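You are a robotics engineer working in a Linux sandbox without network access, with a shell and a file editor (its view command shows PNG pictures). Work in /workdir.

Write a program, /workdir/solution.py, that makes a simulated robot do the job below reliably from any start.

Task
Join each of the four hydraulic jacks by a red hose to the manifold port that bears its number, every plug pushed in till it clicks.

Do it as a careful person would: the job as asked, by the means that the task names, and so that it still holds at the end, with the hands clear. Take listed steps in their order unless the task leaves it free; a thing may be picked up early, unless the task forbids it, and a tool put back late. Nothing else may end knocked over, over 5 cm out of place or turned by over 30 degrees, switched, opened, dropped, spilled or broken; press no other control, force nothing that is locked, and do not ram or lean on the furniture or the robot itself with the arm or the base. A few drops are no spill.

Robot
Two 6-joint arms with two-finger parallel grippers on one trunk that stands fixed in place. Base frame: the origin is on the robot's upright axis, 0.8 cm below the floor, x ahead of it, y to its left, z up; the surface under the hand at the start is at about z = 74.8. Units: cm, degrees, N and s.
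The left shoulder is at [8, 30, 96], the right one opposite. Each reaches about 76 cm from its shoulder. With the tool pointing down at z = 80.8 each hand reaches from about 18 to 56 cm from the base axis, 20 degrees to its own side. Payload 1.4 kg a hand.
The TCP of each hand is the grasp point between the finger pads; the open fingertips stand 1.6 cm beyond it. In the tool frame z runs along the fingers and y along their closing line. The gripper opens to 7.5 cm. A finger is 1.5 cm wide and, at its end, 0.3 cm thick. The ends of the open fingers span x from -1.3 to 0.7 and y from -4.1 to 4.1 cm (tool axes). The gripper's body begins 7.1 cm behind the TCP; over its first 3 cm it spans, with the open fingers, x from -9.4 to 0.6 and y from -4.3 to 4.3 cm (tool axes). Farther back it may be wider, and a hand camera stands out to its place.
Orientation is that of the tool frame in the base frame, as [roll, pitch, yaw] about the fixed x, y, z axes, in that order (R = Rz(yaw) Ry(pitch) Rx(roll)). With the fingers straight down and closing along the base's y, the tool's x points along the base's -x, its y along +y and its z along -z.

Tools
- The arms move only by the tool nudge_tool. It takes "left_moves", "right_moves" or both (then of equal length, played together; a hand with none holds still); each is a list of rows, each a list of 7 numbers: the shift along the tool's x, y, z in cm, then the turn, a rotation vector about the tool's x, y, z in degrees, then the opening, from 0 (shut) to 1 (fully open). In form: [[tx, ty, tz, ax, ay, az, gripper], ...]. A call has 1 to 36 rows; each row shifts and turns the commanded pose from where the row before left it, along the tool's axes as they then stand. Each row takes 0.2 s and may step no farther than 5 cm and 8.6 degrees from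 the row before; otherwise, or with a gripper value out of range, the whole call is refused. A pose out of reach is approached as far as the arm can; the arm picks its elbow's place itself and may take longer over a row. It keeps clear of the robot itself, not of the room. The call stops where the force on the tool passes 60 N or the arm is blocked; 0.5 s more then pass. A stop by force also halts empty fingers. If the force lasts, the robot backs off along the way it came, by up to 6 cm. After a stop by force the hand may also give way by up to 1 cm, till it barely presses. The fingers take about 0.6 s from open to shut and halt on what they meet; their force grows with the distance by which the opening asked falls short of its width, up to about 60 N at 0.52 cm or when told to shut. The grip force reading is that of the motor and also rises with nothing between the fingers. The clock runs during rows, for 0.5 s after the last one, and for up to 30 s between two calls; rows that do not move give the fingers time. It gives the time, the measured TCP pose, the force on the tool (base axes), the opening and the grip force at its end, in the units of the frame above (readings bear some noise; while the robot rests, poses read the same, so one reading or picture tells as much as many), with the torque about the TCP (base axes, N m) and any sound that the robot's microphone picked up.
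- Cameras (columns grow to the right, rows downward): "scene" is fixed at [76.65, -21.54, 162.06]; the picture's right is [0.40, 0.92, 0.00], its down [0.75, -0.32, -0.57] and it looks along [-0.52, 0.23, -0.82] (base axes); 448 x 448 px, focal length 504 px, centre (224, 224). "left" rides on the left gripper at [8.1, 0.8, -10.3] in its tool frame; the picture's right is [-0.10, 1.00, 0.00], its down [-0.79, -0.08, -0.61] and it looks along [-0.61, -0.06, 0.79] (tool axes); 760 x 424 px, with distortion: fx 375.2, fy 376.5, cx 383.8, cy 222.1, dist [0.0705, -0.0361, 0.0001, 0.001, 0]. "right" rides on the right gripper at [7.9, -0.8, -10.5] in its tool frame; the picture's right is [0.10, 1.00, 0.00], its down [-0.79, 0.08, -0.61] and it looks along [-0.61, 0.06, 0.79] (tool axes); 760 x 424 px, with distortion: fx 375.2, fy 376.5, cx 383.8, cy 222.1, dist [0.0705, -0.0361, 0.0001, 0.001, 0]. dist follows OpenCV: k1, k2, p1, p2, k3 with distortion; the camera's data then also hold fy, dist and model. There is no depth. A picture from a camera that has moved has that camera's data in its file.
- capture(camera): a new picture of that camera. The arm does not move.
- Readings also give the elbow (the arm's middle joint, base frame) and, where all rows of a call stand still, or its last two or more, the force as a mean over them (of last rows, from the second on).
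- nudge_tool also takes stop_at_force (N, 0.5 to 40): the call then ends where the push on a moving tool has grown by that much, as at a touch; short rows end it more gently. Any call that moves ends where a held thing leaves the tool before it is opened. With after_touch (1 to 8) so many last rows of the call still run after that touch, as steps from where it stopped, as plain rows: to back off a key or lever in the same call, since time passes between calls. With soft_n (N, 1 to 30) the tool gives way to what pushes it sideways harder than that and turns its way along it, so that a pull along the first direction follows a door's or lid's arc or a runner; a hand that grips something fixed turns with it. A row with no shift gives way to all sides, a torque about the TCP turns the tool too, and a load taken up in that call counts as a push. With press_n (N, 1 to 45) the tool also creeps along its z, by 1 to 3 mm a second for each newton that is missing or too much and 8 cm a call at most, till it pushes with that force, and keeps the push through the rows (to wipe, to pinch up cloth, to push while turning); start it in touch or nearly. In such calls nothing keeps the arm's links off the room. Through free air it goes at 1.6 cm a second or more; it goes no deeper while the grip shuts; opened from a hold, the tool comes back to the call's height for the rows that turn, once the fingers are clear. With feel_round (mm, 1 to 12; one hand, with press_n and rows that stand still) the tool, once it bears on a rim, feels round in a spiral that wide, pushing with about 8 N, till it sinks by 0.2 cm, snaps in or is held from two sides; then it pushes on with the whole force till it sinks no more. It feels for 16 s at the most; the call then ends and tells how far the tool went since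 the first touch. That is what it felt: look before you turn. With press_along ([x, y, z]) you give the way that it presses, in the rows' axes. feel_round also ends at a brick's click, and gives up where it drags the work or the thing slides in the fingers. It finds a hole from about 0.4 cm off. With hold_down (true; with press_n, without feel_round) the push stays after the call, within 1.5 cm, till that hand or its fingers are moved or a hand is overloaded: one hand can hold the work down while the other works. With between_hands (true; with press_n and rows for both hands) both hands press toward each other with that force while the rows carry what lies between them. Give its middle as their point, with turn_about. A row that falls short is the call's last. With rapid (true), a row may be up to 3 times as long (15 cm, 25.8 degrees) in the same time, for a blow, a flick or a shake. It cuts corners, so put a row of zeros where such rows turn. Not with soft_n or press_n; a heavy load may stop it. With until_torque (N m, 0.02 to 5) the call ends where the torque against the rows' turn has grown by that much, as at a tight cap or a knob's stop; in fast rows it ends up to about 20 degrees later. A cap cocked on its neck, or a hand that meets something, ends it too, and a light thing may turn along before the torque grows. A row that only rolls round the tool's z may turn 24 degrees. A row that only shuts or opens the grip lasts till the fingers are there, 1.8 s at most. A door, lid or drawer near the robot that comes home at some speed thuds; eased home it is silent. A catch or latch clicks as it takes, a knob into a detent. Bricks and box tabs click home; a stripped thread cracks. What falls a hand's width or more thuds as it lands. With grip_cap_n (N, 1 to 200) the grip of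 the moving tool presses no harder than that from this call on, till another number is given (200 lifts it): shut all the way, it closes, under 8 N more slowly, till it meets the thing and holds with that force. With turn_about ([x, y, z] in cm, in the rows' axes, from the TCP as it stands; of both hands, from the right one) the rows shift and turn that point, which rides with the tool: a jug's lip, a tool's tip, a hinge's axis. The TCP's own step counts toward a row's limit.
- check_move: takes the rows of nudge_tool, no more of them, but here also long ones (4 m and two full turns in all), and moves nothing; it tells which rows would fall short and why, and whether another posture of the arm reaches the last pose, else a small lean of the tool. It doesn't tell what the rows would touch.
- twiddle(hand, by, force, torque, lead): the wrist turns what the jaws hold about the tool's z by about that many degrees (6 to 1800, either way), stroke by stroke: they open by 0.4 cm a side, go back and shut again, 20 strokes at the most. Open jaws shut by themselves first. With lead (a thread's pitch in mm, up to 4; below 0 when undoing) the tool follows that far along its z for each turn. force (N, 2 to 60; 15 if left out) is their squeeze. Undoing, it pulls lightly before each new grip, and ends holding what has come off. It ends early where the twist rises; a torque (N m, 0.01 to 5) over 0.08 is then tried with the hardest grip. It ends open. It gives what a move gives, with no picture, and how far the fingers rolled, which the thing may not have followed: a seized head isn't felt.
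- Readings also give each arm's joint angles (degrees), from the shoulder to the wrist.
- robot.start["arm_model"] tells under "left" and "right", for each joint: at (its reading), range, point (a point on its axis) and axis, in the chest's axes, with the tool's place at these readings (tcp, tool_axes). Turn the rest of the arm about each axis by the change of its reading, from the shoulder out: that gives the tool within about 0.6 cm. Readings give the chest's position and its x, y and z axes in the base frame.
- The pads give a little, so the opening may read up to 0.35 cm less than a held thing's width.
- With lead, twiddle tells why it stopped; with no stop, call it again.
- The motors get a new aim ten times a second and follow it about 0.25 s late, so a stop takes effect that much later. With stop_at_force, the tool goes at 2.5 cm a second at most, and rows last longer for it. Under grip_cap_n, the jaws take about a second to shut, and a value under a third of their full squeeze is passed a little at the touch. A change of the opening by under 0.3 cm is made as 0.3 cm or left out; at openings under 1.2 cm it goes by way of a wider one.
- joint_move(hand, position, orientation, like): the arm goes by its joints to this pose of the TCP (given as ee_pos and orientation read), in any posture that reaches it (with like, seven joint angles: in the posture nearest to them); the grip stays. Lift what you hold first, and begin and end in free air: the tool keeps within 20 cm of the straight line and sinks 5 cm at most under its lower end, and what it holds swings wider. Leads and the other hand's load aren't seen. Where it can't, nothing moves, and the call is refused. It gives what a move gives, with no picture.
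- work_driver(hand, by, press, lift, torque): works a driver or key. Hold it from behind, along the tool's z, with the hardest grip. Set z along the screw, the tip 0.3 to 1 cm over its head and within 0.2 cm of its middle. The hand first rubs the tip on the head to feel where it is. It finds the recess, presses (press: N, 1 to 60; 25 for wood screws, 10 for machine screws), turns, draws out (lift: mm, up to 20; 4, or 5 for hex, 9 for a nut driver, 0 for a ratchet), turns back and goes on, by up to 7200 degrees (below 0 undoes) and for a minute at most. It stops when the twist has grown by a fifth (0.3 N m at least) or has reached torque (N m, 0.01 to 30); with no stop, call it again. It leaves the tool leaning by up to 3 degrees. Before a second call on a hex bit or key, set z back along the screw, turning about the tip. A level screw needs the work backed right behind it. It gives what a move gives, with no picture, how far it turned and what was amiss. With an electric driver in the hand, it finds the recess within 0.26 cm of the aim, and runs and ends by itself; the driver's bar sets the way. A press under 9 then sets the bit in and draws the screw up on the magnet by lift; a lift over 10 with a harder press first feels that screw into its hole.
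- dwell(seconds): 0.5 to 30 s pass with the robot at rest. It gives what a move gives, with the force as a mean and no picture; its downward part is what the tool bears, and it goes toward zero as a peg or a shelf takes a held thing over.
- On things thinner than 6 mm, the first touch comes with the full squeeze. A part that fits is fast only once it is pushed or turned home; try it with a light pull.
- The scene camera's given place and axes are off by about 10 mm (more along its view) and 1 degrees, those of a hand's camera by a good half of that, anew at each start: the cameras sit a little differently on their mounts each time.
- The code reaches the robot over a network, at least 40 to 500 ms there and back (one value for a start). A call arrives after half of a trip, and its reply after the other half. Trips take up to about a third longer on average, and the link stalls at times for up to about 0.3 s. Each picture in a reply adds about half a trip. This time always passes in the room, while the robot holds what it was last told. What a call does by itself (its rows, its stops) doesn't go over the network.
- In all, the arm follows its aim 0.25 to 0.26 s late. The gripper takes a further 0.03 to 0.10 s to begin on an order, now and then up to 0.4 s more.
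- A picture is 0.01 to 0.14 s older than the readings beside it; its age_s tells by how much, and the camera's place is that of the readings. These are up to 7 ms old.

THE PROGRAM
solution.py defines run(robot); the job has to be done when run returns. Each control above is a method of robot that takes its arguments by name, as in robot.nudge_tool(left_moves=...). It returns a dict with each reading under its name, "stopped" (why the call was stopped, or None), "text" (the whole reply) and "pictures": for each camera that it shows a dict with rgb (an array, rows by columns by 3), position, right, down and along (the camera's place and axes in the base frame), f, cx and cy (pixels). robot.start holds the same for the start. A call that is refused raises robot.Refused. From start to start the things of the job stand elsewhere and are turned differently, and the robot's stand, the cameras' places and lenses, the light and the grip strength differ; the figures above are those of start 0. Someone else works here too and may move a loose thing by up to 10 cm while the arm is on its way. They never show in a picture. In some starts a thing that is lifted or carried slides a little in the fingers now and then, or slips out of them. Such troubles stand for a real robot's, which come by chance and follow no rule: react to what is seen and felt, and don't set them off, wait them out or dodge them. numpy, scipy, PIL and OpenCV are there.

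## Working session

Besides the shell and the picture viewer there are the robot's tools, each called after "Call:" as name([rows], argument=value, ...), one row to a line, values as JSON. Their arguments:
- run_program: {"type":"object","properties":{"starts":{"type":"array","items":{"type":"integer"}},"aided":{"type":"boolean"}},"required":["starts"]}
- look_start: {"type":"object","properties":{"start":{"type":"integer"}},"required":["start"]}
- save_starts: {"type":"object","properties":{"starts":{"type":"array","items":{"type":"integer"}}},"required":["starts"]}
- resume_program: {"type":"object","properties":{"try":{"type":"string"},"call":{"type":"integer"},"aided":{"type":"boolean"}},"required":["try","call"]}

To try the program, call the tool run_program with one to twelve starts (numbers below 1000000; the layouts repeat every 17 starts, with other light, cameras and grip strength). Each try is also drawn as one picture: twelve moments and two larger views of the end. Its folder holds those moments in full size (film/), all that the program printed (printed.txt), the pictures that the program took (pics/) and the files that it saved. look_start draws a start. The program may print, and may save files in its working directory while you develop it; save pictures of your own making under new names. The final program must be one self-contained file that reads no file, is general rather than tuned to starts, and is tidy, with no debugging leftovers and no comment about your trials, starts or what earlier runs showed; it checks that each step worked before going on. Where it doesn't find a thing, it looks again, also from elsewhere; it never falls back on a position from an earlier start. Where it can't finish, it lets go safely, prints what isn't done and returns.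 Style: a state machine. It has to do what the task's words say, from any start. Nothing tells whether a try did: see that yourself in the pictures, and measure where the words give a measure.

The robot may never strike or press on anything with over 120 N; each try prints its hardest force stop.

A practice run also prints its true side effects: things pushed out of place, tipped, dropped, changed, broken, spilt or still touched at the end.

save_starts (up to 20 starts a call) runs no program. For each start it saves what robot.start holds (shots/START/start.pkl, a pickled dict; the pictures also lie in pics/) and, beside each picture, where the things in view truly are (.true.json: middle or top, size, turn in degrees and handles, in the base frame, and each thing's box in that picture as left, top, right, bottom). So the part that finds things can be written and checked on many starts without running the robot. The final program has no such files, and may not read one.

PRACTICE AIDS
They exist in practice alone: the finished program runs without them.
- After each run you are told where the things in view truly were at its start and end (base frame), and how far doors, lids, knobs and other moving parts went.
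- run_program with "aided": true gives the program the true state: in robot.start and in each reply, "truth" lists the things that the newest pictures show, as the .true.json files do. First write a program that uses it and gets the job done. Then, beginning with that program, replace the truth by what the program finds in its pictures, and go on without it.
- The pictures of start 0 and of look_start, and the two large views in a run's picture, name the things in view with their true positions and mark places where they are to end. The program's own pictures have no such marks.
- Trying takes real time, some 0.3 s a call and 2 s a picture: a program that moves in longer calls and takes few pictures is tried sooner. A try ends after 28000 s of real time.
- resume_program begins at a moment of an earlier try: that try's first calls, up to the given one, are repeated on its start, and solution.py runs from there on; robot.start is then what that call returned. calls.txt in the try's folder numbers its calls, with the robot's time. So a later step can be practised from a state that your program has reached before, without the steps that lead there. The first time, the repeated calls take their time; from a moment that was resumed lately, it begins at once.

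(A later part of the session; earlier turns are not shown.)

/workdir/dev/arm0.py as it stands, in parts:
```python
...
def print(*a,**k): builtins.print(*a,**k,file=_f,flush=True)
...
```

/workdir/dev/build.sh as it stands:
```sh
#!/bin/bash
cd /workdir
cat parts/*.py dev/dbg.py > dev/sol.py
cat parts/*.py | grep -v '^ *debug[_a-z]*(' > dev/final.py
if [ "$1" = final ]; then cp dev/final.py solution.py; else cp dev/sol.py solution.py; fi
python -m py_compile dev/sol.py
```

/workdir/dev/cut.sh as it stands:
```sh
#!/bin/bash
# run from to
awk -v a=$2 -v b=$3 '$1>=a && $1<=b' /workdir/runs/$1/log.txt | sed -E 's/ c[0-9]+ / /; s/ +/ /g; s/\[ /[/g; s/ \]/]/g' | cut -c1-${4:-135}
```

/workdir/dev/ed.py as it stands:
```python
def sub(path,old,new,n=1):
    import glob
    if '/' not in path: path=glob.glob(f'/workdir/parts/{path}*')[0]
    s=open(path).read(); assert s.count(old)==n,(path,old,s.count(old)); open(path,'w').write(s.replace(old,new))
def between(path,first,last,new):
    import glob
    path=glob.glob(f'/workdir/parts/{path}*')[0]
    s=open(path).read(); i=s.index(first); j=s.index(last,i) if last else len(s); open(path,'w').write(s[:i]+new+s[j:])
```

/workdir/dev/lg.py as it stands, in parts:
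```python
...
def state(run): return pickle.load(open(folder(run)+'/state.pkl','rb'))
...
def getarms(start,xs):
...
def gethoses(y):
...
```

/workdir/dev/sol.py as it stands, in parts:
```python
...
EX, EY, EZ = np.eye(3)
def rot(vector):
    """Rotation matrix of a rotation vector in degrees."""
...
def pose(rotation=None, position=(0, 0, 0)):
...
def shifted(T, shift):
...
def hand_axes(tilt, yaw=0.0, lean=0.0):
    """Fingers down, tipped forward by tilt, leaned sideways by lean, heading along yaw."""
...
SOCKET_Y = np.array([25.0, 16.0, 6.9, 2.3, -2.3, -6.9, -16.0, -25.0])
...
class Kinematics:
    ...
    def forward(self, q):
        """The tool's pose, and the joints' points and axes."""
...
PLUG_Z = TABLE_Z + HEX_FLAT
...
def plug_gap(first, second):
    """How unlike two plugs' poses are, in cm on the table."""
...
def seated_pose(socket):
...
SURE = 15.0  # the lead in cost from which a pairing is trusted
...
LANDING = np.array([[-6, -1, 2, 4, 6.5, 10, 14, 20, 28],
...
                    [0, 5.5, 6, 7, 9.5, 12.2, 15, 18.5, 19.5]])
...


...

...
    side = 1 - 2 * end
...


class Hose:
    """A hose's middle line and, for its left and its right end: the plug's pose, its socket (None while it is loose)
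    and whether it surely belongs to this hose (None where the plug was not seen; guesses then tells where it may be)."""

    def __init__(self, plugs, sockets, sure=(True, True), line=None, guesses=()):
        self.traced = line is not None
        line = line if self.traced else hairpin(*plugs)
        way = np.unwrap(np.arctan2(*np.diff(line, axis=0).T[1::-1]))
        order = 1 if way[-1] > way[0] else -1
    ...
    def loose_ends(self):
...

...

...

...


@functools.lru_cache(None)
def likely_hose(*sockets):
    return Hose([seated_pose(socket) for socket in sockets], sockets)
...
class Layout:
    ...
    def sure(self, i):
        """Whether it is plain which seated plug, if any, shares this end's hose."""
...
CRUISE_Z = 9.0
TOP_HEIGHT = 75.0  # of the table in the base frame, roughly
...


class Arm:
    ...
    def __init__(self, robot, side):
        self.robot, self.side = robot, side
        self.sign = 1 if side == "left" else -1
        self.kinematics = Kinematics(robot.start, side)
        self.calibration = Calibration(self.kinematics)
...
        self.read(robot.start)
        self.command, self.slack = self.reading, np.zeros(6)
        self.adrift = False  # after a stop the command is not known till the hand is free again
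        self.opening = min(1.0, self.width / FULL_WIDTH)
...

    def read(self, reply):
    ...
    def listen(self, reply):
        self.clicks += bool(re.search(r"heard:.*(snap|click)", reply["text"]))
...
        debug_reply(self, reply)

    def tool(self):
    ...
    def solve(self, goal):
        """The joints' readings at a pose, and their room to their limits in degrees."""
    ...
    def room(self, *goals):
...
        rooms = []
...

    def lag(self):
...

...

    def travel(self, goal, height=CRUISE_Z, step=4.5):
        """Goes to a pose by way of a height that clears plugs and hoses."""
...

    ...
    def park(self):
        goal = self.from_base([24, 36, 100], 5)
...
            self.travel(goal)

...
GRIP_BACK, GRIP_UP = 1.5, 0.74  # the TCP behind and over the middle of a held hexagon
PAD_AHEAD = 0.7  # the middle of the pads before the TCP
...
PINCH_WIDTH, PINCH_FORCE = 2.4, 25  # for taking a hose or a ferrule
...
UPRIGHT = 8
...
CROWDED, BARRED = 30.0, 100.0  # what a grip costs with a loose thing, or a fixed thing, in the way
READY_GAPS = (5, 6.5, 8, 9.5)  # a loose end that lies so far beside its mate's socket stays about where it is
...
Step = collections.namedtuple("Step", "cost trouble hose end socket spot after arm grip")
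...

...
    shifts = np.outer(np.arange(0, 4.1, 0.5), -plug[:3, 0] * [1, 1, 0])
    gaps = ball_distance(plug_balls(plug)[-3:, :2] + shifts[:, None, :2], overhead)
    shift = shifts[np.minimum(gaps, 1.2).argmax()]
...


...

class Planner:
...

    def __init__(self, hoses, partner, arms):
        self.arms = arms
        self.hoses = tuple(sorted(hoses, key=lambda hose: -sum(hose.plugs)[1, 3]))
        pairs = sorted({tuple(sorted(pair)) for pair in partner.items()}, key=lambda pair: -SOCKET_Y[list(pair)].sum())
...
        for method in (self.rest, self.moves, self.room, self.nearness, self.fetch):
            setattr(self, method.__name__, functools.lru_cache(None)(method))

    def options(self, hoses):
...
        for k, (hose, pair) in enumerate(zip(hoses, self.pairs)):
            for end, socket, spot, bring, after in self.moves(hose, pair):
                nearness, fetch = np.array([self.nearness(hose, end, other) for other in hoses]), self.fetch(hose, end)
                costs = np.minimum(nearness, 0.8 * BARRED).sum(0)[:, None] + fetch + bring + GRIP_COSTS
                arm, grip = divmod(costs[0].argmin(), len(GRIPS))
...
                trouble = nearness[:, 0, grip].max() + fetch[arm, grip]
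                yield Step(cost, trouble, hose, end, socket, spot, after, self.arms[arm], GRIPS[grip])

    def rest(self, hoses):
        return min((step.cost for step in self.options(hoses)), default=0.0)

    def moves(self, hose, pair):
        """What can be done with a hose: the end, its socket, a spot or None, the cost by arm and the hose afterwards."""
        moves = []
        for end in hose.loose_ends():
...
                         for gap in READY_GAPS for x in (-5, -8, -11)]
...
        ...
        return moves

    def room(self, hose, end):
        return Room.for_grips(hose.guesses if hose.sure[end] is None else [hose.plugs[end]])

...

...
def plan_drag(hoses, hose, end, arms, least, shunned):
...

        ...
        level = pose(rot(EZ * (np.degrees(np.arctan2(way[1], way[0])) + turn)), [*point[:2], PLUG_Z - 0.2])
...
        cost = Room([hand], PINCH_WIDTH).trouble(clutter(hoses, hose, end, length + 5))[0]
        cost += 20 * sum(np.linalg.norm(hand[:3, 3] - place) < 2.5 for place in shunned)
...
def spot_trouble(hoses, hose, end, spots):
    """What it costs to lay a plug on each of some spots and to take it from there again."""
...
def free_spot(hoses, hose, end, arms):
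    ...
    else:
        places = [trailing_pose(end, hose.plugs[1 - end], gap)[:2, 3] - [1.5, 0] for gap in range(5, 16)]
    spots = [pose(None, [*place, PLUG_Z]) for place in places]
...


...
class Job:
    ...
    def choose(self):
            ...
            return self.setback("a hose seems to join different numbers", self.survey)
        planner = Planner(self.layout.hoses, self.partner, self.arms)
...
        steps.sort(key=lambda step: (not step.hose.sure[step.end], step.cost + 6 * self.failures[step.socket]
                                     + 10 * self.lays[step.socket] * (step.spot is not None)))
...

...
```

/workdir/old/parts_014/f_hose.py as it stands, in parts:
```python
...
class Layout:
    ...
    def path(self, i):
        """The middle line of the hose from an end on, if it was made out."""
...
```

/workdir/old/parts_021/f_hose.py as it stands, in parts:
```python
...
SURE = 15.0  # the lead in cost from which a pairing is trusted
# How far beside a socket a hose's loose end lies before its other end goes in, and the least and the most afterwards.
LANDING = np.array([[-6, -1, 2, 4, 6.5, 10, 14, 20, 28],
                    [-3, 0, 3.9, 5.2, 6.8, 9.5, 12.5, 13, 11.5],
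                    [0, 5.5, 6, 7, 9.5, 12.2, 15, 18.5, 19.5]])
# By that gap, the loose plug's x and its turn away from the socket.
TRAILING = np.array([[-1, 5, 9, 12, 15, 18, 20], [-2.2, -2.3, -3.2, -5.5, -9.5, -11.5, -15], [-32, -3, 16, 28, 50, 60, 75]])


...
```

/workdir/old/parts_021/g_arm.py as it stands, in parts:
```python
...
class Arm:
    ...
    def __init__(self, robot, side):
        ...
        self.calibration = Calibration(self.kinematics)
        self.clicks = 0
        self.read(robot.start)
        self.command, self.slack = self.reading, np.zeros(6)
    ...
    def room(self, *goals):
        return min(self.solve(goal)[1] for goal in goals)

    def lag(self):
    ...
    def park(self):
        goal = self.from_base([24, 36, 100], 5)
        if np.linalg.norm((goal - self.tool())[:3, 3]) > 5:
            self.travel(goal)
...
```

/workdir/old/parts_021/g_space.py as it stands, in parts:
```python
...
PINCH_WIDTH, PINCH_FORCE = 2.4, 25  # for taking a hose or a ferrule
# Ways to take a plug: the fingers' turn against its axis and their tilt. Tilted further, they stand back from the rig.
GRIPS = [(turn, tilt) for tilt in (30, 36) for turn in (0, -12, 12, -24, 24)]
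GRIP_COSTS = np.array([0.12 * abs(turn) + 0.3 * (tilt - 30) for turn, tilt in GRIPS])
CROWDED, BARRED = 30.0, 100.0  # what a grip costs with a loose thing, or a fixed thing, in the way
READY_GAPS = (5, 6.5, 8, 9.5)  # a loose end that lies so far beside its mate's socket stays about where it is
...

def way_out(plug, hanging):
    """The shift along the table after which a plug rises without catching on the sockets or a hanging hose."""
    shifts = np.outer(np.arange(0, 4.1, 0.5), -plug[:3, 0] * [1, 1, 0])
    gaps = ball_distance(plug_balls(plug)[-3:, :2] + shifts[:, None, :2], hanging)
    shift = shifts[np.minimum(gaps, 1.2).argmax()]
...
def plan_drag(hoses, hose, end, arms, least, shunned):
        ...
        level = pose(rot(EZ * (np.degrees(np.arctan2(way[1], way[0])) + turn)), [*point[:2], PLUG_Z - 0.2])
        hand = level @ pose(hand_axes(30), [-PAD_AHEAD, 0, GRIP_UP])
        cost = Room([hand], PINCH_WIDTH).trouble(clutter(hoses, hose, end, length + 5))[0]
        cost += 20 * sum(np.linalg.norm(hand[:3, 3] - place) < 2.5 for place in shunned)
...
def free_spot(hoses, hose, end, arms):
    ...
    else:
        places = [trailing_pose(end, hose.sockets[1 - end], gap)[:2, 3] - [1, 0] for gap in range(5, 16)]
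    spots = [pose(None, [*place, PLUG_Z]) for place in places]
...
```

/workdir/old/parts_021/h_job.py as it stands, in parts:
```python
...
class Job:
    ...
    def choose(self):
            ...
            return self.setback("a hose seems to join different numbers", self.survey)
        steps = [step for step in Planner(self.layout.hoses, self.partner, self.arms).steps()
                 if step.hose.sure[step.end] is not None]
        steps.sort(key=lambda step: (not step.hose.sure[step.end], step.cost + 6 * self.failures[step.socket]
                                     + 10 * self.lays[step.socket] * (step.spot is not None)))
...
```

```bash
cd /workdir && grep -n -A14 "== push" runs/021_start9/log.txt | sed -E 's/ c[0-9]+ / /; s/ +/ /g; s/\[ /[/g; s/ \]/]/g' | cut -c1-120 | head -48; bash dev/cut.sh 021_start2 790 816
```

```text
47: 168 v26 == push left 5
48- 170 v27 held q 0.89 n 9 tip [0.2 -0.12 0.01] ang [-2.63 0.01 -0.92] H [1.2 -0.03 -0.86] tilt 29.0 w 2.06
49- 171 v28 held q 0.91 n 8 tip [0.29 -0.08 0.06] ang [-2.46 0.08 -0.62] H [1.2 -0.03 -0.86] tilt 29.1 w 2.06
50- 173 v28 push 3 () kept 3 click 0 trim [0. 0. 0.]
51- 173 v29 held q 0.89 n 8 tip [0.51 -0.06 0.08] ang [-2.14 -0.02 0.16] H [1.23 -0.02 -0.87] tilt 29.0 w 2.06
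52- 174 v29 push 7 () kept 7 click 0 trim [0. -0.02 -0.06]
53- 174 v30 held q 0.94 n 8 tip [0.55 -0.01 0.05] ang [-1.09 0.34 0.54] H [1.23 -0.01 -0.88] tilt 29.4 w 2.06
54- 176 v30 push 11 () kept 11 click 0 trim [0. -0.1 -0.25]
55- 176 v31 held q 0.96 n 7 tip [0.92 0.01 0.08] ang [-0.5 1.45 0.88] H [1.16 -0. -0.82] tilt 31.0 w 2.06
56- 178 v31 push 15 () kept 15 click 0 trim [0. -0.43 -0.67]
57- 178 v32 held q 0.94 n 7 tip [1.09 0. 0.02] ang [-0.14 1.64 0.29] H [1.17 -0. -0.84] tilt 31.0 w 2.06
58- 179 v32 push 19 () kept 19 click 0 trim [0. -1.16 -0.8]
59- 179 v33 held q 0.91 n 6 tip [1.21 -0.01 0.01] ang [-0.52 1.2 0.08] H [1.19 -0.01 -0.86] tilt 30.8 w 2.06
60- 181 v33 !! left ['heard: snap'] F [-19.4, 2.1, 0.8]
61- 181 v33 push 19 (28,) kept 19 click 1 trim [0. -1.8 -0.83]
--
86: 236 v47 == push right 4
87- 238 v48 held q 0.87 n 5 tip [-0.03 0.07 0.51] ang [-0.65 -1.53 0.17] H [0.99 0. -0.82] tilt 28.0 w 2.06
88- 239 v49 held q 0.93 n 3 tip [0.25 0.05 0.06] ang [0.05 0.93 0.88] H [0.95 0.02 -0.82] tilt 29.7 w 2.06
89- 241 v49 push 3 () kept 3 click 0 trim [0. 0. 0.]
90- 241 v50 held q 0.91 n 3 tip [0.34 0.05 0.08] ang [0.17 0.66 0.86] H [0.95 0.02 -0.82] tilt 29.5 w 2.06
91- 242 v50 push 7 () kept 7 click 0 trim [0. -0.34 -0.43]
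92- 242 v51 held q 0.78 n 3 tip [0.54 -0.04 0.24] ang [-1.21 -2.03 -0.75] H [0.98 -0.01 -0.8] tilt 27.2 w 2.06
93- 244 v51 push 11 () kept 11 click 0 trim [0. 0.22 -0.26]
94- 244 v52 held q 0.93 n 3 tip [1.01 -0.04 0.1] ang [-1.3 -0.75 -0.86] H [1.01 -0. -0.84] tilt 28.8 w 2.06
95- 246 v52 push 15 () kept 15 click 0 trim [0. 0.81 0.12]
96- 246 v53 held q 0.91 n 3 tip [1.12 -0.01 0.03] ang [-1.97 0.73 -0.06] H [1.03 -0. -0.86] tilt 29.3 w 2.06
97- 247 v53 push 19 () kept 19 click 0 trim [0. 0.62 0.15]
98- 247 v54 held q 0.89 n 3 tip [1.14 -0.02 0.02] ang [-1.68 1.15 -0.05] H [1.02 -0. -0.85] tilt 29.6 w 2.06
99- 249 v54 !! right ['heard: snap'] F [-17.6, 1.8, 4.0]
100- 249 v54 push 19 (28,) kept 19 click 1 trim [0. 0.13 0.16]
--
121: 302 v64 == push right 7
122- 304 v65 held q 0.96 n 4 tip [0.2 -0.11 -0.07] ang [0.97 0.5 -0.09] H [1.23 0.02 -0.87] tilt 30.1 w 2.06
123- 306 v66 held q 0.93 n 4 tip [0.42 -0.02 -0.02] ang [1.25 0.74 0.49] H [1.25 0.02 -0.88] tilt 30.1 w 2.06
124- 308 v66 push 3 () kept 3 click 0 trim [0. 0. 0.]
125- 308 v67 held q 0.91 n 4 tip [0.43 -0.03 0.02] ang [1.42 0.6 0.29] H [1.18 0.02 -0.85] tilt 30.1 w 2.06
126- 309 v67 push 7 () kept 7 click 0 trim [0. -0.35 -0.14]
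127- 309 v68 held q 0.89 n 4 tip [0.58 -0.04 0.03] ang [1.73 0.07 0.21] H [1.2 0.02 -0.86] tilt 29.7 w 2.06
128- 311 v68 push 11 () kept 11 click 0 trim [0. -0.5 -0.28]
129- 311 v69 held q 0.98 n 4 tip [1.08 -0.06 -0.01] ang [0.41 1.77 -0.13] H [1.3 0.02 -0.87] tilt 32.3 w 2.06
130- 312 v69 push 15 () kept 15 click 0 trim [0. -0.82 -0.25]
131- 312 v70 held q 0.96 n 4 tip [1.17 -0.03 0.01] ang [1.83 1.55 0.4] H [1.25 0.02 -0.85] tilt 32.3 w 2.06
132- 314 v70 push 19 () kept 19 click 0 trim [0. -1.39 -0.4]
133- 314 v71 held q 0.89 n 4 tip [1.22 -0.03 -0.01] ang [1.68 1.42 0.43] H [1.29 0.02 -0.87] tilt 32.3 w 2.06
134- 316 v71 push 19 (28,) kept 19 click 0 trim [0. -2.08 -0.59]
135- 316 v72 held q 0.91 n 4 tip [1.4 -0.05 -0.05] ang [0.99 1.98 -0.14] H [1.32 0.02 -0.87] tilt 33.5 w 2.06
--
 793 v168 lying q 0.54 3 [-4.36 -7.64 -3.95] [-5.66 25.07 15.88]
 798 v169 lying q 0.75 2 [-4.96 -7.43 -3.49] [-17.53 19.89 11.38]
 802 v170 lying q 0.62 3 [-4.86 -7.9 -3.31] [-1.32 26.26 17.55]
 802 v170 miss [0.23 0.1]
 805 v170 down [-0.07 -0.06 -0.15]
 809 v171 held q 0.7 n 4 tip [-2.73 8.63 -1.65] ang [5.71 20.77 8.07] H [1.3 -0.07 0.09] tilt 44.2 w 1.83
 809 v171 == carry right 6
 811 v171 !! right ['stopped in row 6 (right hand): the force on the tool passed its limit at 65 N (the reading'] F [4.3, 2.0, -3.3]
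 811 v172 held q 0.79 n 4 tip [-1.98 8.54 -2.12] ang [38.93 5.81 2.34] H [1.71 0.05 -0.26] tilt 36.1 w 1.81
 811 v172 == align right 6
 814 v172 !! right ['stopped in row 9 (right hand): the force on the tool passed its limit at 62 N (the reading'] F [1.4, 2.8, -4.2]
 814 v173 held q 0.71 n 5 tip [-1.48 9.4 -1.74] ang [40.48 2.96 10.14] H [2.17 0.16 -0.24] tilt 38.6 w 1.83
 814 v173 == recover right 6
```

```bash
cd /workdir && cat > dev/e1.py <<'EOF'
from ed import *
# ---- hose model
sub('f_hose','''# How far beside a socket a hose's loose end lies before its other end goes in, and the least and the most afterwards.
LANDING = np.array([[-6, -1, 2, 4, 6.5, 10, 14, 20, 28],
                    [-3, 0, 3.9, 5.2, 6.8, 9.5, 12.5, 13, 11.5],
                    [0, 5.5, 6, 7, 9.5, 12.2, 15, 18.5, 19.5]])
# By that gap, the loose plug's x and its turn away from the socket.
TRAILING = np.array([[-1, 5, 9, 12, 15, 18, 20], [-2.2, -2.3, -3.2, -5.5, -9.5, -11.5, -15], [-32, -3, 16, 28, 50, 60, 75]])
''','''# How far a loose end lies beside the place that the other end is brought to, and the least and the most afterwards.
LANDING = np.array([[-6, -1, 2, 4, 6.5, 10, 14, 20, 28],
                    [-3, 0, 3.9, 5.2, 6.8, 9.5, 12.5, 13.5, 13.5],
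                    [0, 5.5, 6, 7, 9.5, 12.2, 15, 18.5, 19.5]])
# By that gap, how far the loose plug stays behind and by how much it is turned away.
TRAILING = np.array([[-1, 5, 9, 12, 15, 18, 20], [0.9, 1, 1.9, 4.2, 8.2, 10.2, 13.7], [-32, -3, 16, 28, 50, 60, 75]])
''')
between('f_hose','def trailing_pose','class Hose','''def trailing_pose(end, lead, gap):
    """How the loose end of a hose lies at ease, at some gap beside the plug at its other end."""
    side = 1 - 2 * end
    behind, turn = (np.interp(gap, TRAILING[0], row) for row in TRAILING[1:])
    return pose(rot(EZ * side * turn), [lead[0, 3] - behind, lead[1, 3] + side * gap, PLUG_Z])


''')
between('f_hose','    def gap(self','@functools.lru_cache(None)\ndef likely','''    def gap(self, end, place):
        """How far an end lies beside a pose, toward its own side."""
        return (1 - 2 * end) * (self.plugs[end] - place)[1, 3]

    def after(self, end, goal, socket=None):
        """The hose as it is likely to lie with an end brought to a pose, on the table or in a socket.

        It tries to keep its bend, so a loose other end is pulled along where it is left far behind."""
        other = self.sockets[1 - end]
        if other is None:
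            gaps = np.linspace(*(np.interp(self.gap(1 - end, goal), LANDING[0], row) for row in LANDING[1:]), 5)
            guesses = [trailing_pose(1 - end, goal, gap) for gap in gaps]
            return Hose((goal, guesses[2]), (socket, None), (True, None), guesses=guesses)
        if socket is None:
            return Hose((goal, self.plugs[1 - end]), (None, other))
        return likely_hose(*sorted([socket, other]))


''')
# ---- arm
sub('g_arm','''        return min(self.solve(goal)[1] for goal in goals)
''','''        """The joints' least room at some poses; a centimetre between camera and stand counts as ten degrees."""
        rooms = []
        for q, room in map(self.solve, goals):
            camera = (self.kinematics.forward(q)[0] @ self.seat)[:3, 3]
            rooms.append(min(room, 10 * (camera[::2] - STAND_EDGE).max()))
        return min(rooms)
''')
sub('g_arm','''TOP_HEIGHT = 75.0  # of the table in the base frame, roughly
''','''TOP_HEIGHT = 75.0  # of the table in the base frame, roughly
STAND_EDGE = (20, 90)  # a hand's camera has to stay before this x or over this z to clear the robot's stand
''')
sub('g_arm','self.clicks = 0\n','self.clicks = self.pops = 0\n')
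sub('g_arm','''(snap|click)", reply["text"]))
''','''(snap|click)", reply["text"]))
        self.pops += bool(re.search(r"heard:.*pop", reply["text"]))
''')
sub('g_arm','''    def travel(self''','''    def distance(self, goal):
        return np.linalg.norm((goal - self.tool())[:3, 3])

    def travel(self''')
sub('g_arm','if np.linalg.norm((goal - self.tool())[:3, 3]) > 5:','if self.distance(goal) > 5:')
# ---- planner
sub('g_space','''# Ways to take a plug: the fingers' turn against its axis and their tilt. Tilted further, they stand back from the rig.
GRIPS = [(turn, tilt) for tilt in (30, 36) for turn in (0, -12, 12, -24, 24)]
GRIP_COSTS = np.array([0.12 * abs(turn) + 0.3 * (tilt - 30) for turn, tilt in GRIPS])
''','''# Ways to take a plug: the fingers' turn against its axis and their tilt. Tilted further, they stand back from the rig;
# upright, they reach nearer to the robot, but can't push the plug in.
UPRIGHT = 8
GRIPS = [(turn, tilt) for tilt in (30, 36, UPRIGHT) for turn in (0, -12, 12, -24, 24)]
GRIP_COSTS = np.array([0.12 * abs(turn) + (25 if tilt == UPRIGHT else 0.3 * (tilt - 30)) for turn, tilt in GRIPS])
''')
between('g_space','class Planner','    def room(self, hose','''class Planner:
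    """Shares out the hoses in the order they lie, and orders the plugs so that each is likely to lie free in its turn."""

    def __init__(self, hoses, partner, arms):
        self.arms = arms
        self.hoses = tuple(sorted(hoses, key=lambda hose: -sum(hose.plugs)[1, 3]))
        pairs = sorted({tuple(sorted(pair)) for pair in partner.items()}, key=lambda pair: -SOCKET_Y[list(pair)].sum())
        begun = [next((pair for pair in pairs if set(pair) & set(hose.sockets)), None) for hose in self.hoses]
        free = (pair for pair in pairs if pair not in begun)
        self.pairs = [pair or next(free) for pair in begun]
        for method in (self.rest, self.moves, self.room, self.nearness, self.fetch):
            setattr(self, method.__name__, functools.lru_cache(None)(method))

    def options(self, hoses):
        """The steps that could come next, each with the cost of it and of all that follows."""
        begun = [socket for hose in hoses if hose.loose_ends() for socket in hose.sockets if socket is not None]
        confusion = len(begun) + 10 * sum(abs(a - b) < 6 for a, b in itertools.combinations(SOCKET_Y[begun], 2))
        for k, (hose, pair) in enumerate(zip(hoses, self.pairs)):
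            for end, socket, spot, bring, after in self.moves(hose, pair):
                nearness, fetch = np.array([self.nearness(hose, end, other) for other in hoses]), self.fetch(hose, end)
                costs = np.minimum(nearness, 0.8 * BARRED).sum(0)[:, None] + fetch + bring + GRIP_COSTS
                arm, grip = divmod(costs[0].argmin(), len(GRIPS))
                cost = costs.min((1, 2)).mean() + confusion + 0.97 * self.rest(hoses[:k] + (after,) + hoses[k + 1:])
                trouble = nearness[:, 0, grip].max() + fetch[arm, grip]
                yield Step(cost, trouble, hose, end, socket, spot, after, self.arms[arm], GRIPS[grip])

    def rest(self, hoses):
        return min((step.cost for step in self.options(hoses)), default=0.0)

    def moves(self, hose, pair):
        """What can be done with a hose: the end, its socket, a spot or None, the cost by arm and the hose afterwards."""
        moves = []
        for end in hose.loose_ends():
            socket, other = pair[::-1] if (pair[end] in hose.sockets) != end else pair
            goals = [(seated_pose(socket), None, 0)]
            if hose in self.hoses and not 4 < hose.gap(end, seated_pose(other)) < 11:
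                spots = [pose(None, [x, SOCKET_Y[other] + (1 - 2 * end) * gap, PLUG_Z])
                         for gap in READY_GAPS for x in (-5, -8, -11)]
                usual = spots[3 + (hose.sockets[1 - end] is None)]
                trouble = spot_trouble(self.hoses, hose, end, spots) + [0.4 * plug_gap(usual, spot) for spot in spots]
                goals.append((spots[trouble.argmin()],) * 2 + (6 + 0.3 * trouble.min(),))
            for goal, spot, cost in goals:
                after = hose.after(end, goal, socket if spot is None else None)
                if after.guesses:
                    crossing = max(0, (2 if spot is None else 4) - hose.gap(1 - end, goal))
                    cost += 12 * crossing + 0.5 * plug_gap(after.guesses[2], hose.plugs[1 - end])
                if cost < 60:
                    moves.append((end, socket, spot, cost + self.bring(goal), after))
        return moves

''')
sub('g_space','''        hand = level @ pose(hand_axes(30), [-PAD_AHEAD, 0, GRIP_UP])
        cost = Room''','''        hands = [level @ pose(hand_axes(tilt), [-PAD_AHEAD, 0, GRIP_UP]) for tilt in (30, UPRIGHT)]
        hand = max(hands, key=lambda hand: min(arm.room(shifted(hand, -2 * EX)), 10))
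        cost = Room''')
sub('g_space','trailing_pose(end, hose.sockets[1 - end], gap)[:2, 3] - [1, 0] for gap in range(5, 16)','trailing_pose(end, hose.plugs[1 - end], gap)[:2, 3] - [1.5, 0] for gap in range(5, 16)')
sub('g_space','''def way_out(plug, hanging):
    """The shift along the table after which a plug rises without catching on the sockets or a hanging hose."""
''','''def way_out(plug, overhead):
    """The shift along the table after which a plug rises without catching on the sockets or what hangs from them."""
''')
sub('g_space','shifts[:, None, :2], hanging)','shifts[:, None, :2], overhead)')
sub('h_job','''        steps = [step for step in Planner(self.layout.hoses, self.partner, self.arms).steps()
                 if step.hose.sure[step.end] is not None]
''','''        planner = Planner(self.layout.hoses, self.partner, self.arms)
        steps = [step for step in planner.options(planner.hoses) if step.hose.sure[step.end] is not None]
''')
EOF
cd dev && python e1.py && cd .. && bash dev/build.sh && cat > dev/t_seq.py <<'EOF'
import sys,time; sys.path.insert(0,'/workdir/dev')
from lg import *
for a in sys.argv[1:]:
    r,k=a.split(':'); S=state(r); y=S['layouts'][int(k)]; arms=getarms(S['start'],y['x']); partner=list(S['check'].values())[0]['job']['partner']
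    t=time.time(); P=Planner(gethoses(y),partner,arms); H=P.hoses; txt=[]; tot=None
    while True:
        o=sorted(P.options(H),key=lambda s:s.cost)
        if not o: break
        s=o[0]; tot=tot or s.cost; H=tuple(s.after if h is s.hose else h for h in H)
        txt.append('%s%d%s:%.0f'%('' if s.spot is None else 'P(%d,%.0f)'%tuple(s.spot[:2,3]),s.socket,s.arm.side[0],s.cost-0.97*P.rest(H)))
    print(a[-9:],'%.0fs'%(time.time()-t),'%3.0f'%tot,' '.join(txt),flush=True)
EOF
export OMP_NUM_THREADS=1; for r in $(cat dev/firsts.txt); do echo $r:0; done | xargs -P2 -n9 python dev/t_seq.py | sort -V
```

```text
start10:0 5s  54 P(-8,13)1l:13 0l:4 3l:2 5l:5 7r:9 4l:8 6r:1 2l:16 1l:3
start11:0 4s  28 5r:1 7r:9 4r:6 6r:1 0l:3 2l:6 3l:4 1l:1
start12:0 5s  32 2l:4 0l:5 3l:4 1l:1 P(-8,-13)6r:8 5r:3 7r:5 4r:4 6r:1
start13:0 7s  75 P(-8,13)1l:10 2l:3 3l:5 0l:21 1l:1 P(-8,-13)6r:12 5r:3 4r:8 7r:22 6r:1
start14:0 7s  68 P(-8,13)1l:7 0l:6 3l:1 P(-8,-13)6r:13 2l:29 1l:1 5r:4 7r:9 4r:5 6r:3
start15:0 6s  41 0l:7 3l:3 1l:2 2l:1 P(-8,-13)6r:13 7r:4 4r:1 5r:14 6r:1
start16:0 5s  52 5r:4 7r:6 4r:2 6r:3 P(-8,13)1l:12 2l:3 3l:7 0l:23 1l:2
_start0:0 6s  83 P(-8,13)1l:12 2l:3 0l:6 3l:7 1l:1 P(-5,-12)6r:20 5r:2 7r:4 4r:43 6r:1
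_start1:0 6s  41 P(-8,-13)6r:12 7r:4 4r:1 5r:4 6r:1 P(-5,20)3l:13 0l:2 3l:2 1l:6 2l:3
_start2:0 8s  63 P(-8,13)1l:12 5r:1 0l:3 3l:3 4r:12 7r:33 6r:2 2l:5 1l:1
_start3:0 8s  50 P(-8,13)1l:8 2l:3 0l:8 3l:8 1l:1 4r:7 7r:19 6r:1 5r:2
_start4:0 6s  35 5r:3 7r:8 4r:5 6r:1 0l:3 2l:5 3l:12 1l:2
_start5:0 6s  31 2l:1 0l:8 3l:4 1l:2 P(-8,-10)5r:9 7r:5 4r:1 5r:2 6r:1
_start6:0 6s  57 7r:3 4r:6 0l:3 2l:9 3l:2 1l:5 5r:37 6r:1
_start7:0 6s  42 P(-8,-18)4r:10 7r:3 5r:6 4r:5 6r:1 P(-11,13)1l:11 0l:3 3l:1 2l:6 1l:1
_start8:0 5s  55 P(-8,13)1l:13 0l:3 3l:1 2l:4 1l:1 5r:2 4r:8 7r:29 6r:1
_start9:0 5s  37 P(-5,-12)6r:9 7r:2 4r:3 5l:4 6r:1 3l:6 0l:9 1l:5 2l:3
```

```bash
cd /workdir && grep -H "pop" runs/02[01]*/log.txt | cut -c1-200; f=$(grep -l "71 N" runs/021*/log.txt | head -1); n=$(grep -n "71 N" $f | head -1 | cut -d: -f1); sed -n "$((n-18)),$((n+4))p" $f | sed -E 's/ c[0-9]+ / /; s/ +/ /g; s/\[ /[/g; s/ \]/]/g' | cut -c1-150
```

```text
runs/021_start7/log.txt:  556 c343 v91    !! right ['heard: pop', 'stopped in row 12 (right hand): the arm was blocked; the commanded pose is now the measure'] F [-2.0, -0.4, 0.0]
runs/021_start8/log.txt:  687 c536 v188    !! left ['heard: pop'] F [2.4, 0.8, 0.0]
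 535 v83 !! right ['stopped in row 4 (right hand): the arm was blocked; the commanded pose is now the measured'] F [-5.2, 0.8, -0.4]
 535 v83 push 19 (39, 39) kept 0 click 0 trim [0. 1.32 -1.11]
 535 v84 held q 0.94 n 5 tip [1.49 0. -0.06] ang [0.54 2.42 0.05] H [1.16 0. -0.85] tilt 31.1 w 2.11
 537 v84 push 3 () kept 3 click 0 trim [0. 0. 0.]
 537 v85 held q 0.91 n 5 tip [1.55 0. -0.05] ang [-2.73 -0.18 0.49] H [1.22 0. -0.86] tilt 31.2 w 2.11
 538 v85 push 7 () kept 7 click 0 trim [0. 0.32 -0.29]
 538 v86 held q 0.89 n 5 tip [1.53 0.01 -0.05] ang [-2.75 -0.08 0.5] H [1.19 0. -0.84] tilt 31.3 w 2.11
 539 v86 push 11 () kept 11 click 0 trim [0. 0.51 -0.58]
 539 v87 held q 0.87 n 5 tip [1.53 0. -0.04] ang [-2.97 -0.2 0.49] H [1.19 0. -0.85] tilt 31.1 w 2.11
 540 v87 push 15 () kept 15 click 0 trim [0. 0.64 -0.9]
 540 v88 held q 0.85 n 5 tip [1.54 0. -0.03] ang [-3.55 -0.46 0.61] H [1.2 -0. -0.85] tilt 31.1 w 2.11
 542 v88 push 19 () kept 19 click 0 trim [0. 0.91 -1.29]
 542 v89 held q 0.89 n 5 tip [1.54 0.01 -0.03] ang [-3.65 -0.46 0.68] H [1.19 0. -0.85] tilt 31.1 w 2.11
 543 v89 !! right ['stopped in row 4 (right hand): the arm was blocked; the commanded pose is now the measured'] F [-6.5, -1.7, 1.2]
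 543 v89 push 19 (45, 45) kept 0 click 0 trim [0. 1.18 -1.69]
 544 v90 held q 0.91 n 5 tip [1.51 -0.01 -0.04] ang [-2.12 1.19 0.81] H [1.2 0. -0.86] tilt 31.8 w 2.11
 546 v91 held q 0.86 n 5 tip [1.49 -0.01 -0.] ang [3.86 -1.49 -0.83] H [1.26 -0. -0.82] tilt 35.3 w 2.11
 549 v91 == recover right 3
 552 v91 !! right ['stopped in row 3 (right hand): the force on the tool passed its limit at 71 N (the reading'] F [-1.5, -0.6, 1.7]
 556 v91 !! right ['heard: pop', 'stopped in row 12 (right hand): the arm was blocked; the commanded pose is now the measure'] F [-2.0, -0.4, 0.0]
 560 v91 SETBACK the plug was not held well
 560 v91 == survey right 3
 564 v92 survey right 2 missing 1 surplus -1 sure [1, 1, 1, 1, 1, 1, 1] [37, 38]
```

```bash
cd /workdir && bash dev/cut.sh 021_start7 505 535 150; bash dev/cut.sh 021_start8 683 700 150; grep -h -B1 "click 1" runs/02[01]*/log.txt | grep -c snap; python - <<'EOF'
import glob,re,collections
# depth seen after the last unclicked step, by the step
D=collections.defaultdict(list)
for f in glob.glob('/workdir/runs/0[12][019]_*/log.txt'):
    L=open(f).read().split('\n')
    for a,b in zip(L,L[1:]):
        m=re.search(r'push (\d+) \((.*?)\) kept (\d+) click 0',a); n=re.search(r'tip \[\s*([-\d.]+)',b)
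        if m and n and int(m[1])==19: D[m[2],m[3]].append(float(n[1]))
import numpy as np
for k,v in D.items(): print(k,len(v),np.percentile(v,[0,10,50,90,100]).round(2))
EOF
```

```text
 506 v64 held q 0.84 n 5 tip [-5.1 -4.88 -1.05] ang [-0.49 0.18 -17.21] H [1.34 0.01 -0.9] tilt 29.9 w 2.11
 506 v64 == carry right 3
 509 v65 held q 0.91 n 7 tip [-2.74 0.11 2.39] ang [0.18 0.01 0.27] H [1.16 0.01 -0.84] tilt 29.8 w 2.11
 509 v65 == align right 3
 511 v66 held q 0.89 n 5 tip [-1.86 0.11 0.29] ang [-0.01 -0.82 0.06] H [1.19 0.01 -0.85] tilt 29.4 w 2.11
 512 v67 held q 0.96 n 5 tip [-0.96 -0.12 -0.09] ang [-0.01 -0.26 -0.2] H [1.21 0.01 -0.86] tilt 29.3 w 2.11
 514 v68 held q 0.98 n 5 tip [-0.38 0.04 -0.02] ang [0.53 0.19 0.14] H [1.14 0.01 -0.83] tilt 29.8 w 2.11
 514 v68 == push right 3
 515 v69 held q 0.94 n 5 tip [0.17 0.04 0.08] ang [0.26 0.49 0.34] H [1.09 0. -0.81] tilt 29.9 w 2.11
 516 v70 held q 0.89 n 5 tip [0.25 0.03 0.05] ang [-0.06 0.75 0.52] H [1.12 0. -0.82] tilt 30.0 w 2.11
 518 v70 push 3 () kept 3 click 0 trim [0. 0. 0.]
 518 v71 held q 0.91 n 5 tip [0.33 0.03 0.07] ang [-0.21 0.45 0.43] H [1.08 0. -0.8] tilt 29.9 w 2.11
 519 v71 push 7 () kept 7 click 0 trim [0. -0.26 -0.25]
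 519 v72 held q 0.89 n 5 tip [0.71 -0.04 0.21] ang [-0.72 -2.05 -0.58] H [1.12 -0.01 -0.8] tilt 27.8 w 2.11
 520 v72 push 11 () kept 11 click 0 trim [0. 0.36 -0.16]
 520 v73 held q 0.87 n 5 tip [1.03 -0.05 0.1] ang [-1.71 -0.55 -0.69] H [1.16 -0.01 -0.83] tilt 29.0 w 2.11
 522 v73 push 15 () kept 15 click 0 trim [0. 0.72 0.1]
 522 v74 held q 0.87 n 5 tip [1.11 -0.02 0.06] ang [-1.9 0.14 -0.05] H [1.14 -0.01 -0.83] tilt 29.4 w 2.11
 523 v74 push 19 () kept 19 click 0 trim [0. 0.8 0.11]
 523 v75 held q 0.89 n 5 tip [1.38 -0. -0.04] ang [-1.71 1.45 -0.03] H [1.17 0. -0.84] tilt 30.7 w 2.11
 524 v75 push 19 (28,) kept 19 click 0 trim [0. 0.38 0.19]
 524 v76 held q 0.87 n 5 tip [1.54 -0.01 -0.06] ang [-1.46 1.84 -0.3] H [1.17 0. -0.85] tilt 30.6 w 2.11
 526 v76 push 19 (34,) kept 19 click 0 trim [0. -0.53 0.39]
 526 v77 held q 0.87 n 5 tip [1.58 0.01 -0.09] ang [-1.89 2.21 -0.19] H [1.22 0. -0.87] tilt 30.6 w 2.11
 527 v77 !! right ['stopped in row 3 (right hand): the arm was blocked; the commanded pose is now the measured'] F [-4.6, -1.7, -3.1]
 527 v77 push 19 (33, 33) kept 0 click 0 trim [0. -1.74 0.56]
 527 v78 held q 0.87 n 5 tip [1.54 -0. -0.09] ang [-0.44 3.01 -0.09] H [1.19 0. -0.86] tilt 30.3 w 2.11
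 529 v78 push 3 () kept 3 click 0 trim [0. 0. 0.]
 529 v79 held q 0.87 n 5 tip [1.55 0. -0.04] ang [-1.87 -0.43 0.37] H [1.18 -0. -0.86] tilt 30.0 w 2.11
 530 v79 push 7 () kept 7 click 0 trim [0. 0.15 -0.22]
 530 v80 held q 0.91 n 5 tip [1.53 -0. -0.01] ang [-1.9 -0.83 0.27] H [1.15 0. -0.86] tilt 29.7 w 2.11
 531 v80 push 11 () kept 11 click 0 trim [0. 0.5 -0.42]
 531 v81 held q 0.91 n 5 tip [1.55 0. -0.03] ang [-1.77 -0.66 0.38] H [1.18 0. -0.86] tilt 29.8 w 2.11
 533 v81 push 15 () kept 15 click 0 trim [0. 0.85 -0.65]
 533 v82 held q 0.87 n 5 tip [1.53 0. -0.03] ang [-2.02 -0.25 0.38] H [1.16 0. -0.85] tilt 30.2 w 2.11
 534 v82 push 19 () kept 19 click 0 trim [0. 1.09 -0.88]
 534 v83 held q 0.89 n 5 tip [1.53 0. -0.02] ang [-2.01 -0.47 0.36] H [1.16 0. -0.86] tilt 29.9 w 2.11
 535 v83 !! right ['stopped in row 4 (right hand): the arm was blocked; the commanded pose is now the measured'] F [-5.2, 0.8, -0.4]
 535 v83 push 19 (39, 39) kept 0 click 0 trim [0. 1.32 -1.11]
 535 v84 held q 0.94 n 5 tip [1.49 0. -0.06] ang [0.54 2.42 0.05] H [1.16 0. -0.85] tilt 31.1 w 2.11
 684 v188 pinched 0.62
 687 v188 !! left ['heard: pop'] F [2.4, 0.8, 0.0]
 691 v188 SETBACK a plug could not be pulled clear
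 691 v188 == survey left 1
 696 v189 survey left 8 missing 0 surplus -1 sure [1, 1] []
 696 v189 == choose left 1
 696 v189 options [(1, 'l', 10, 9, (0, 30))]
 696 v189 chose [-9.88 -2.65 -3.81] -78 for 1 (0, 30) 9 False
 696 v189 == grasp left 1
156
('', '19') 159 [0.77 1.1  1.25 1.43 4.61]
('28,', '19') 47 [0.85 1.17 1.36 1.55 4.58]
('34,', '19') 2 [0.91 0.98 1.25 1.51 1.58]
('33, 33', '0') 3 [0.07 0.36 1.54 2.9  3.24]
('39, 39', '0') 1 [1.49 1.49 1.49 1.49 1.49]
('45, 45', '0') 1 [1.51 1.51 1.51 1.51 1.51]
('34,', '0') 1 [2.6 2.6 2.6 2.6 2.6]
('', '0') 3 [1.59 1.8  2.63 2.65 2.66]
```

```bash
cd /workdir && grep -l "tip \[ *[234]\.[0-9]* " runs/0[12][019]_*/log.txt; n=$(grep -n "tip \[ *[234]\.[0-9]* " runs/020_start16/log.txt | head -1 | cut -d: -f1); sed -n "$((n-12)),$((n+48))p" runs/020_start16/log.txt | sed -E 's/ c[0-9]+ / /; s/ +/ /g; s/\[ /[/g; s/ \]/]/g; s/ H .*//; s/ trim.*//' | cut -c1-110
```

```text
runs/020_start16/log.txt
 539 v147 held q 0.83 n 4 tip [-1.57 -3.78 -0.2] ang [-8.48 1.61 -4.14]
 539 v147 == push left 1
 540 v148 held q 0.71 n 4 tip [-1.15 -3.84 -0.34] ang [50.83 1.98 -4.37]
 542 v149 held q 0.75 n 4 tip [-0.99 -3.9 -0.33] ang [51.19 1.97 -4.49]
 543 v150 held q 0.77 n 4 tip [-1.04 -3.88 -0.4] ang [50.83 2.17 -4.41]
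 545 v150 push 3 () kept 3 click 0
 545 v151 held q 0.81 n 4 tip [-0.79 -3.95 0.05] ang [51.8 -0.67 -4.12]
 546 v151 push 7 () kept 7 click 0
 546 v152 held q 0.66 n 4 tip [0.31 -4.4 0.69] ang [3.98 -2.14 -3.15]
 548 v152 push 11 () kept 11 click 0
 548 v153 held q 0.7 n 4 tip [1.9 -5.28 0.92] ang [9.39 -3.13 -5.89]
 550 v153 push 15 () kept 15 click 0
 550 v154 held q 0.89 n 3 tip [3.65 -5.35 0.88] ang [-10.78 -0.39 -1.36]
 552 v154 push 19 () kept 19 click 0
 552 v155 held q 0.91 n 3 tip [4.61 -6.07 0.51] ang [-9.2 2.4 -2.28]
 553 v155 push 19 (28,) kept 19 click 0
 553 v156 held q 0.89 n 3 tip [4.58 -6.13 0.4] ang [-8.76 3.46 -2.88]
 555 v156 !! left ['stopped in row 4 (left hand): the arm was blocked; the commanded pose is now the measured 
 555 v156 push 19 (34,) kept 0 click 0
 555 v157 held q 0.85 n 4 tip [2.6 -5.6 -0.42] ang [-10.06 6.72 -4.81]
 557 v157 push 3 () kept 3 click 0
 557 v158 held q 0.85 n 3 tip [2.95 -4.32 -0.77] ang [-7.21 -1.09 -4.77]
 558 v158 push 7 () kept 7 click 0
 558 v159 held q 0.91 n 2 tip [3.61 -4.72 -0.26] ang [-8.05 -2.13 -3.32]
 559 v159 push 11 () kept 11 click 0
 559 v160 held q 0.93 n 2 tip [3.75 -4.81 -0.3] ang [-7.69 0.83 -2.23]
 561 v160 push 15 () kept 15 click 0
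 561 v161 held q 0.85 n 3 tip [3.96 -4.91 -0.32] ang [-5.6 -1. -1.89]
 562 v161 !! left ['stopped in row 2 (left hand): the arm was blocked; the commanded pose is now the measured 
 562 v161 push 19 () kept 0 click 0
 562 v162 held q 0.89 n 3 tip [1.59 -4.81 -1.38] ang [-7.23 5.61 -3.05]
 564 v162 push 3 () kept 3 click 0
 564 v163 held q 0.77 n 3 tip [2.52 -4.04 -0.07] ang [-5.67 -3.21 -4.68]
 566 v163 push 7 () kept 7 click 0
 566 v164 held q 0.88 n 3 tip [3.23 -4.53 0.25] ang [-6.57 -2.31 -3.74]
 567 v164 push 11 () kept 11 click 0
 567 v165 held q 0.89 n 5 tip [3.91 -5.18 0.16] ang [-7.35 -1.48 -3.04]
 568 v165 push 15 () kept 15 click 0
 568 v166 held q 0.96 n 3 tip [4.4 -5.82 0.3] ang [-7.84 0.29 -2.73]
 570 v166 !! left ['stopped in row 2 (left hand): the arm was blocked; the commanded pose is now the measured 
 570 v166 push 19 () kept 0 click 0
 570 v167 held q 0.96 n 3 tip [2.63 -5.38 -0.89] ang [-8.71 5.02 -4.74]
 572 v167 push 3 () kept 3 click 0
 572 v168 held q 0.85 n 3 tip [2.99 -4.22 -0.46] ang [-5.24 -1.11 -4.9]
 573 v168 push 7 () kept 7 click 0
 573 v169 held q 0.88 n 2 tip [3.46 -4.58 -0.12] ang [-6.38 -0.93 -2.95]
 575 v169 push 11 () kept 11 click 0
 575 v170 held q 0.86 n 3 tip [4.04 -5.21 0.2] ang [-7.6 -1.08 -2.49]
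 576 v170 push 15 () kept 15 click 0
 576 v171 held q 0.93 n 3 tip [4.63 -5.85 0.34] ang [-7.59 -1.36 -2.65]
 578 v171 !! left ['stopped in row 2 (left hand): the arm was blocked; the commanded pose is now the measured 
 578 v171 push 19 () kept 0 click 0
 578 v172 held q 0.81 n 3 tip [2.66 -5.13 -0.8] ang [-7.25 5.78 -3.61]
 580 v172 push 3 () kept 3 click 0
 580 v173 held q 0.91 n 3 tip [2.96 -4.16 -0.44] ang [-5.92 -1.94 -4.54]
 581 v173 push 7 () kept 7 click 0
 581 v174 held q 0.81 n 2 tip [3.4 -4.55 -0.06] ang [-6.96 -1.85 -3.14]
 582 v174 push 11 () kept 11 click 0
 582 v175 held q 0.81 n 3 tip [4.06 -5.2 0.26] ang [-6.84 -1.81 -2.47]
 584 v175 push 15 () kept 15 click 0
 584 v176 held q 0.95 n 3 tip [4.65 -5.86 0.21] ang [-7.93 -1.06 -2.8]
```

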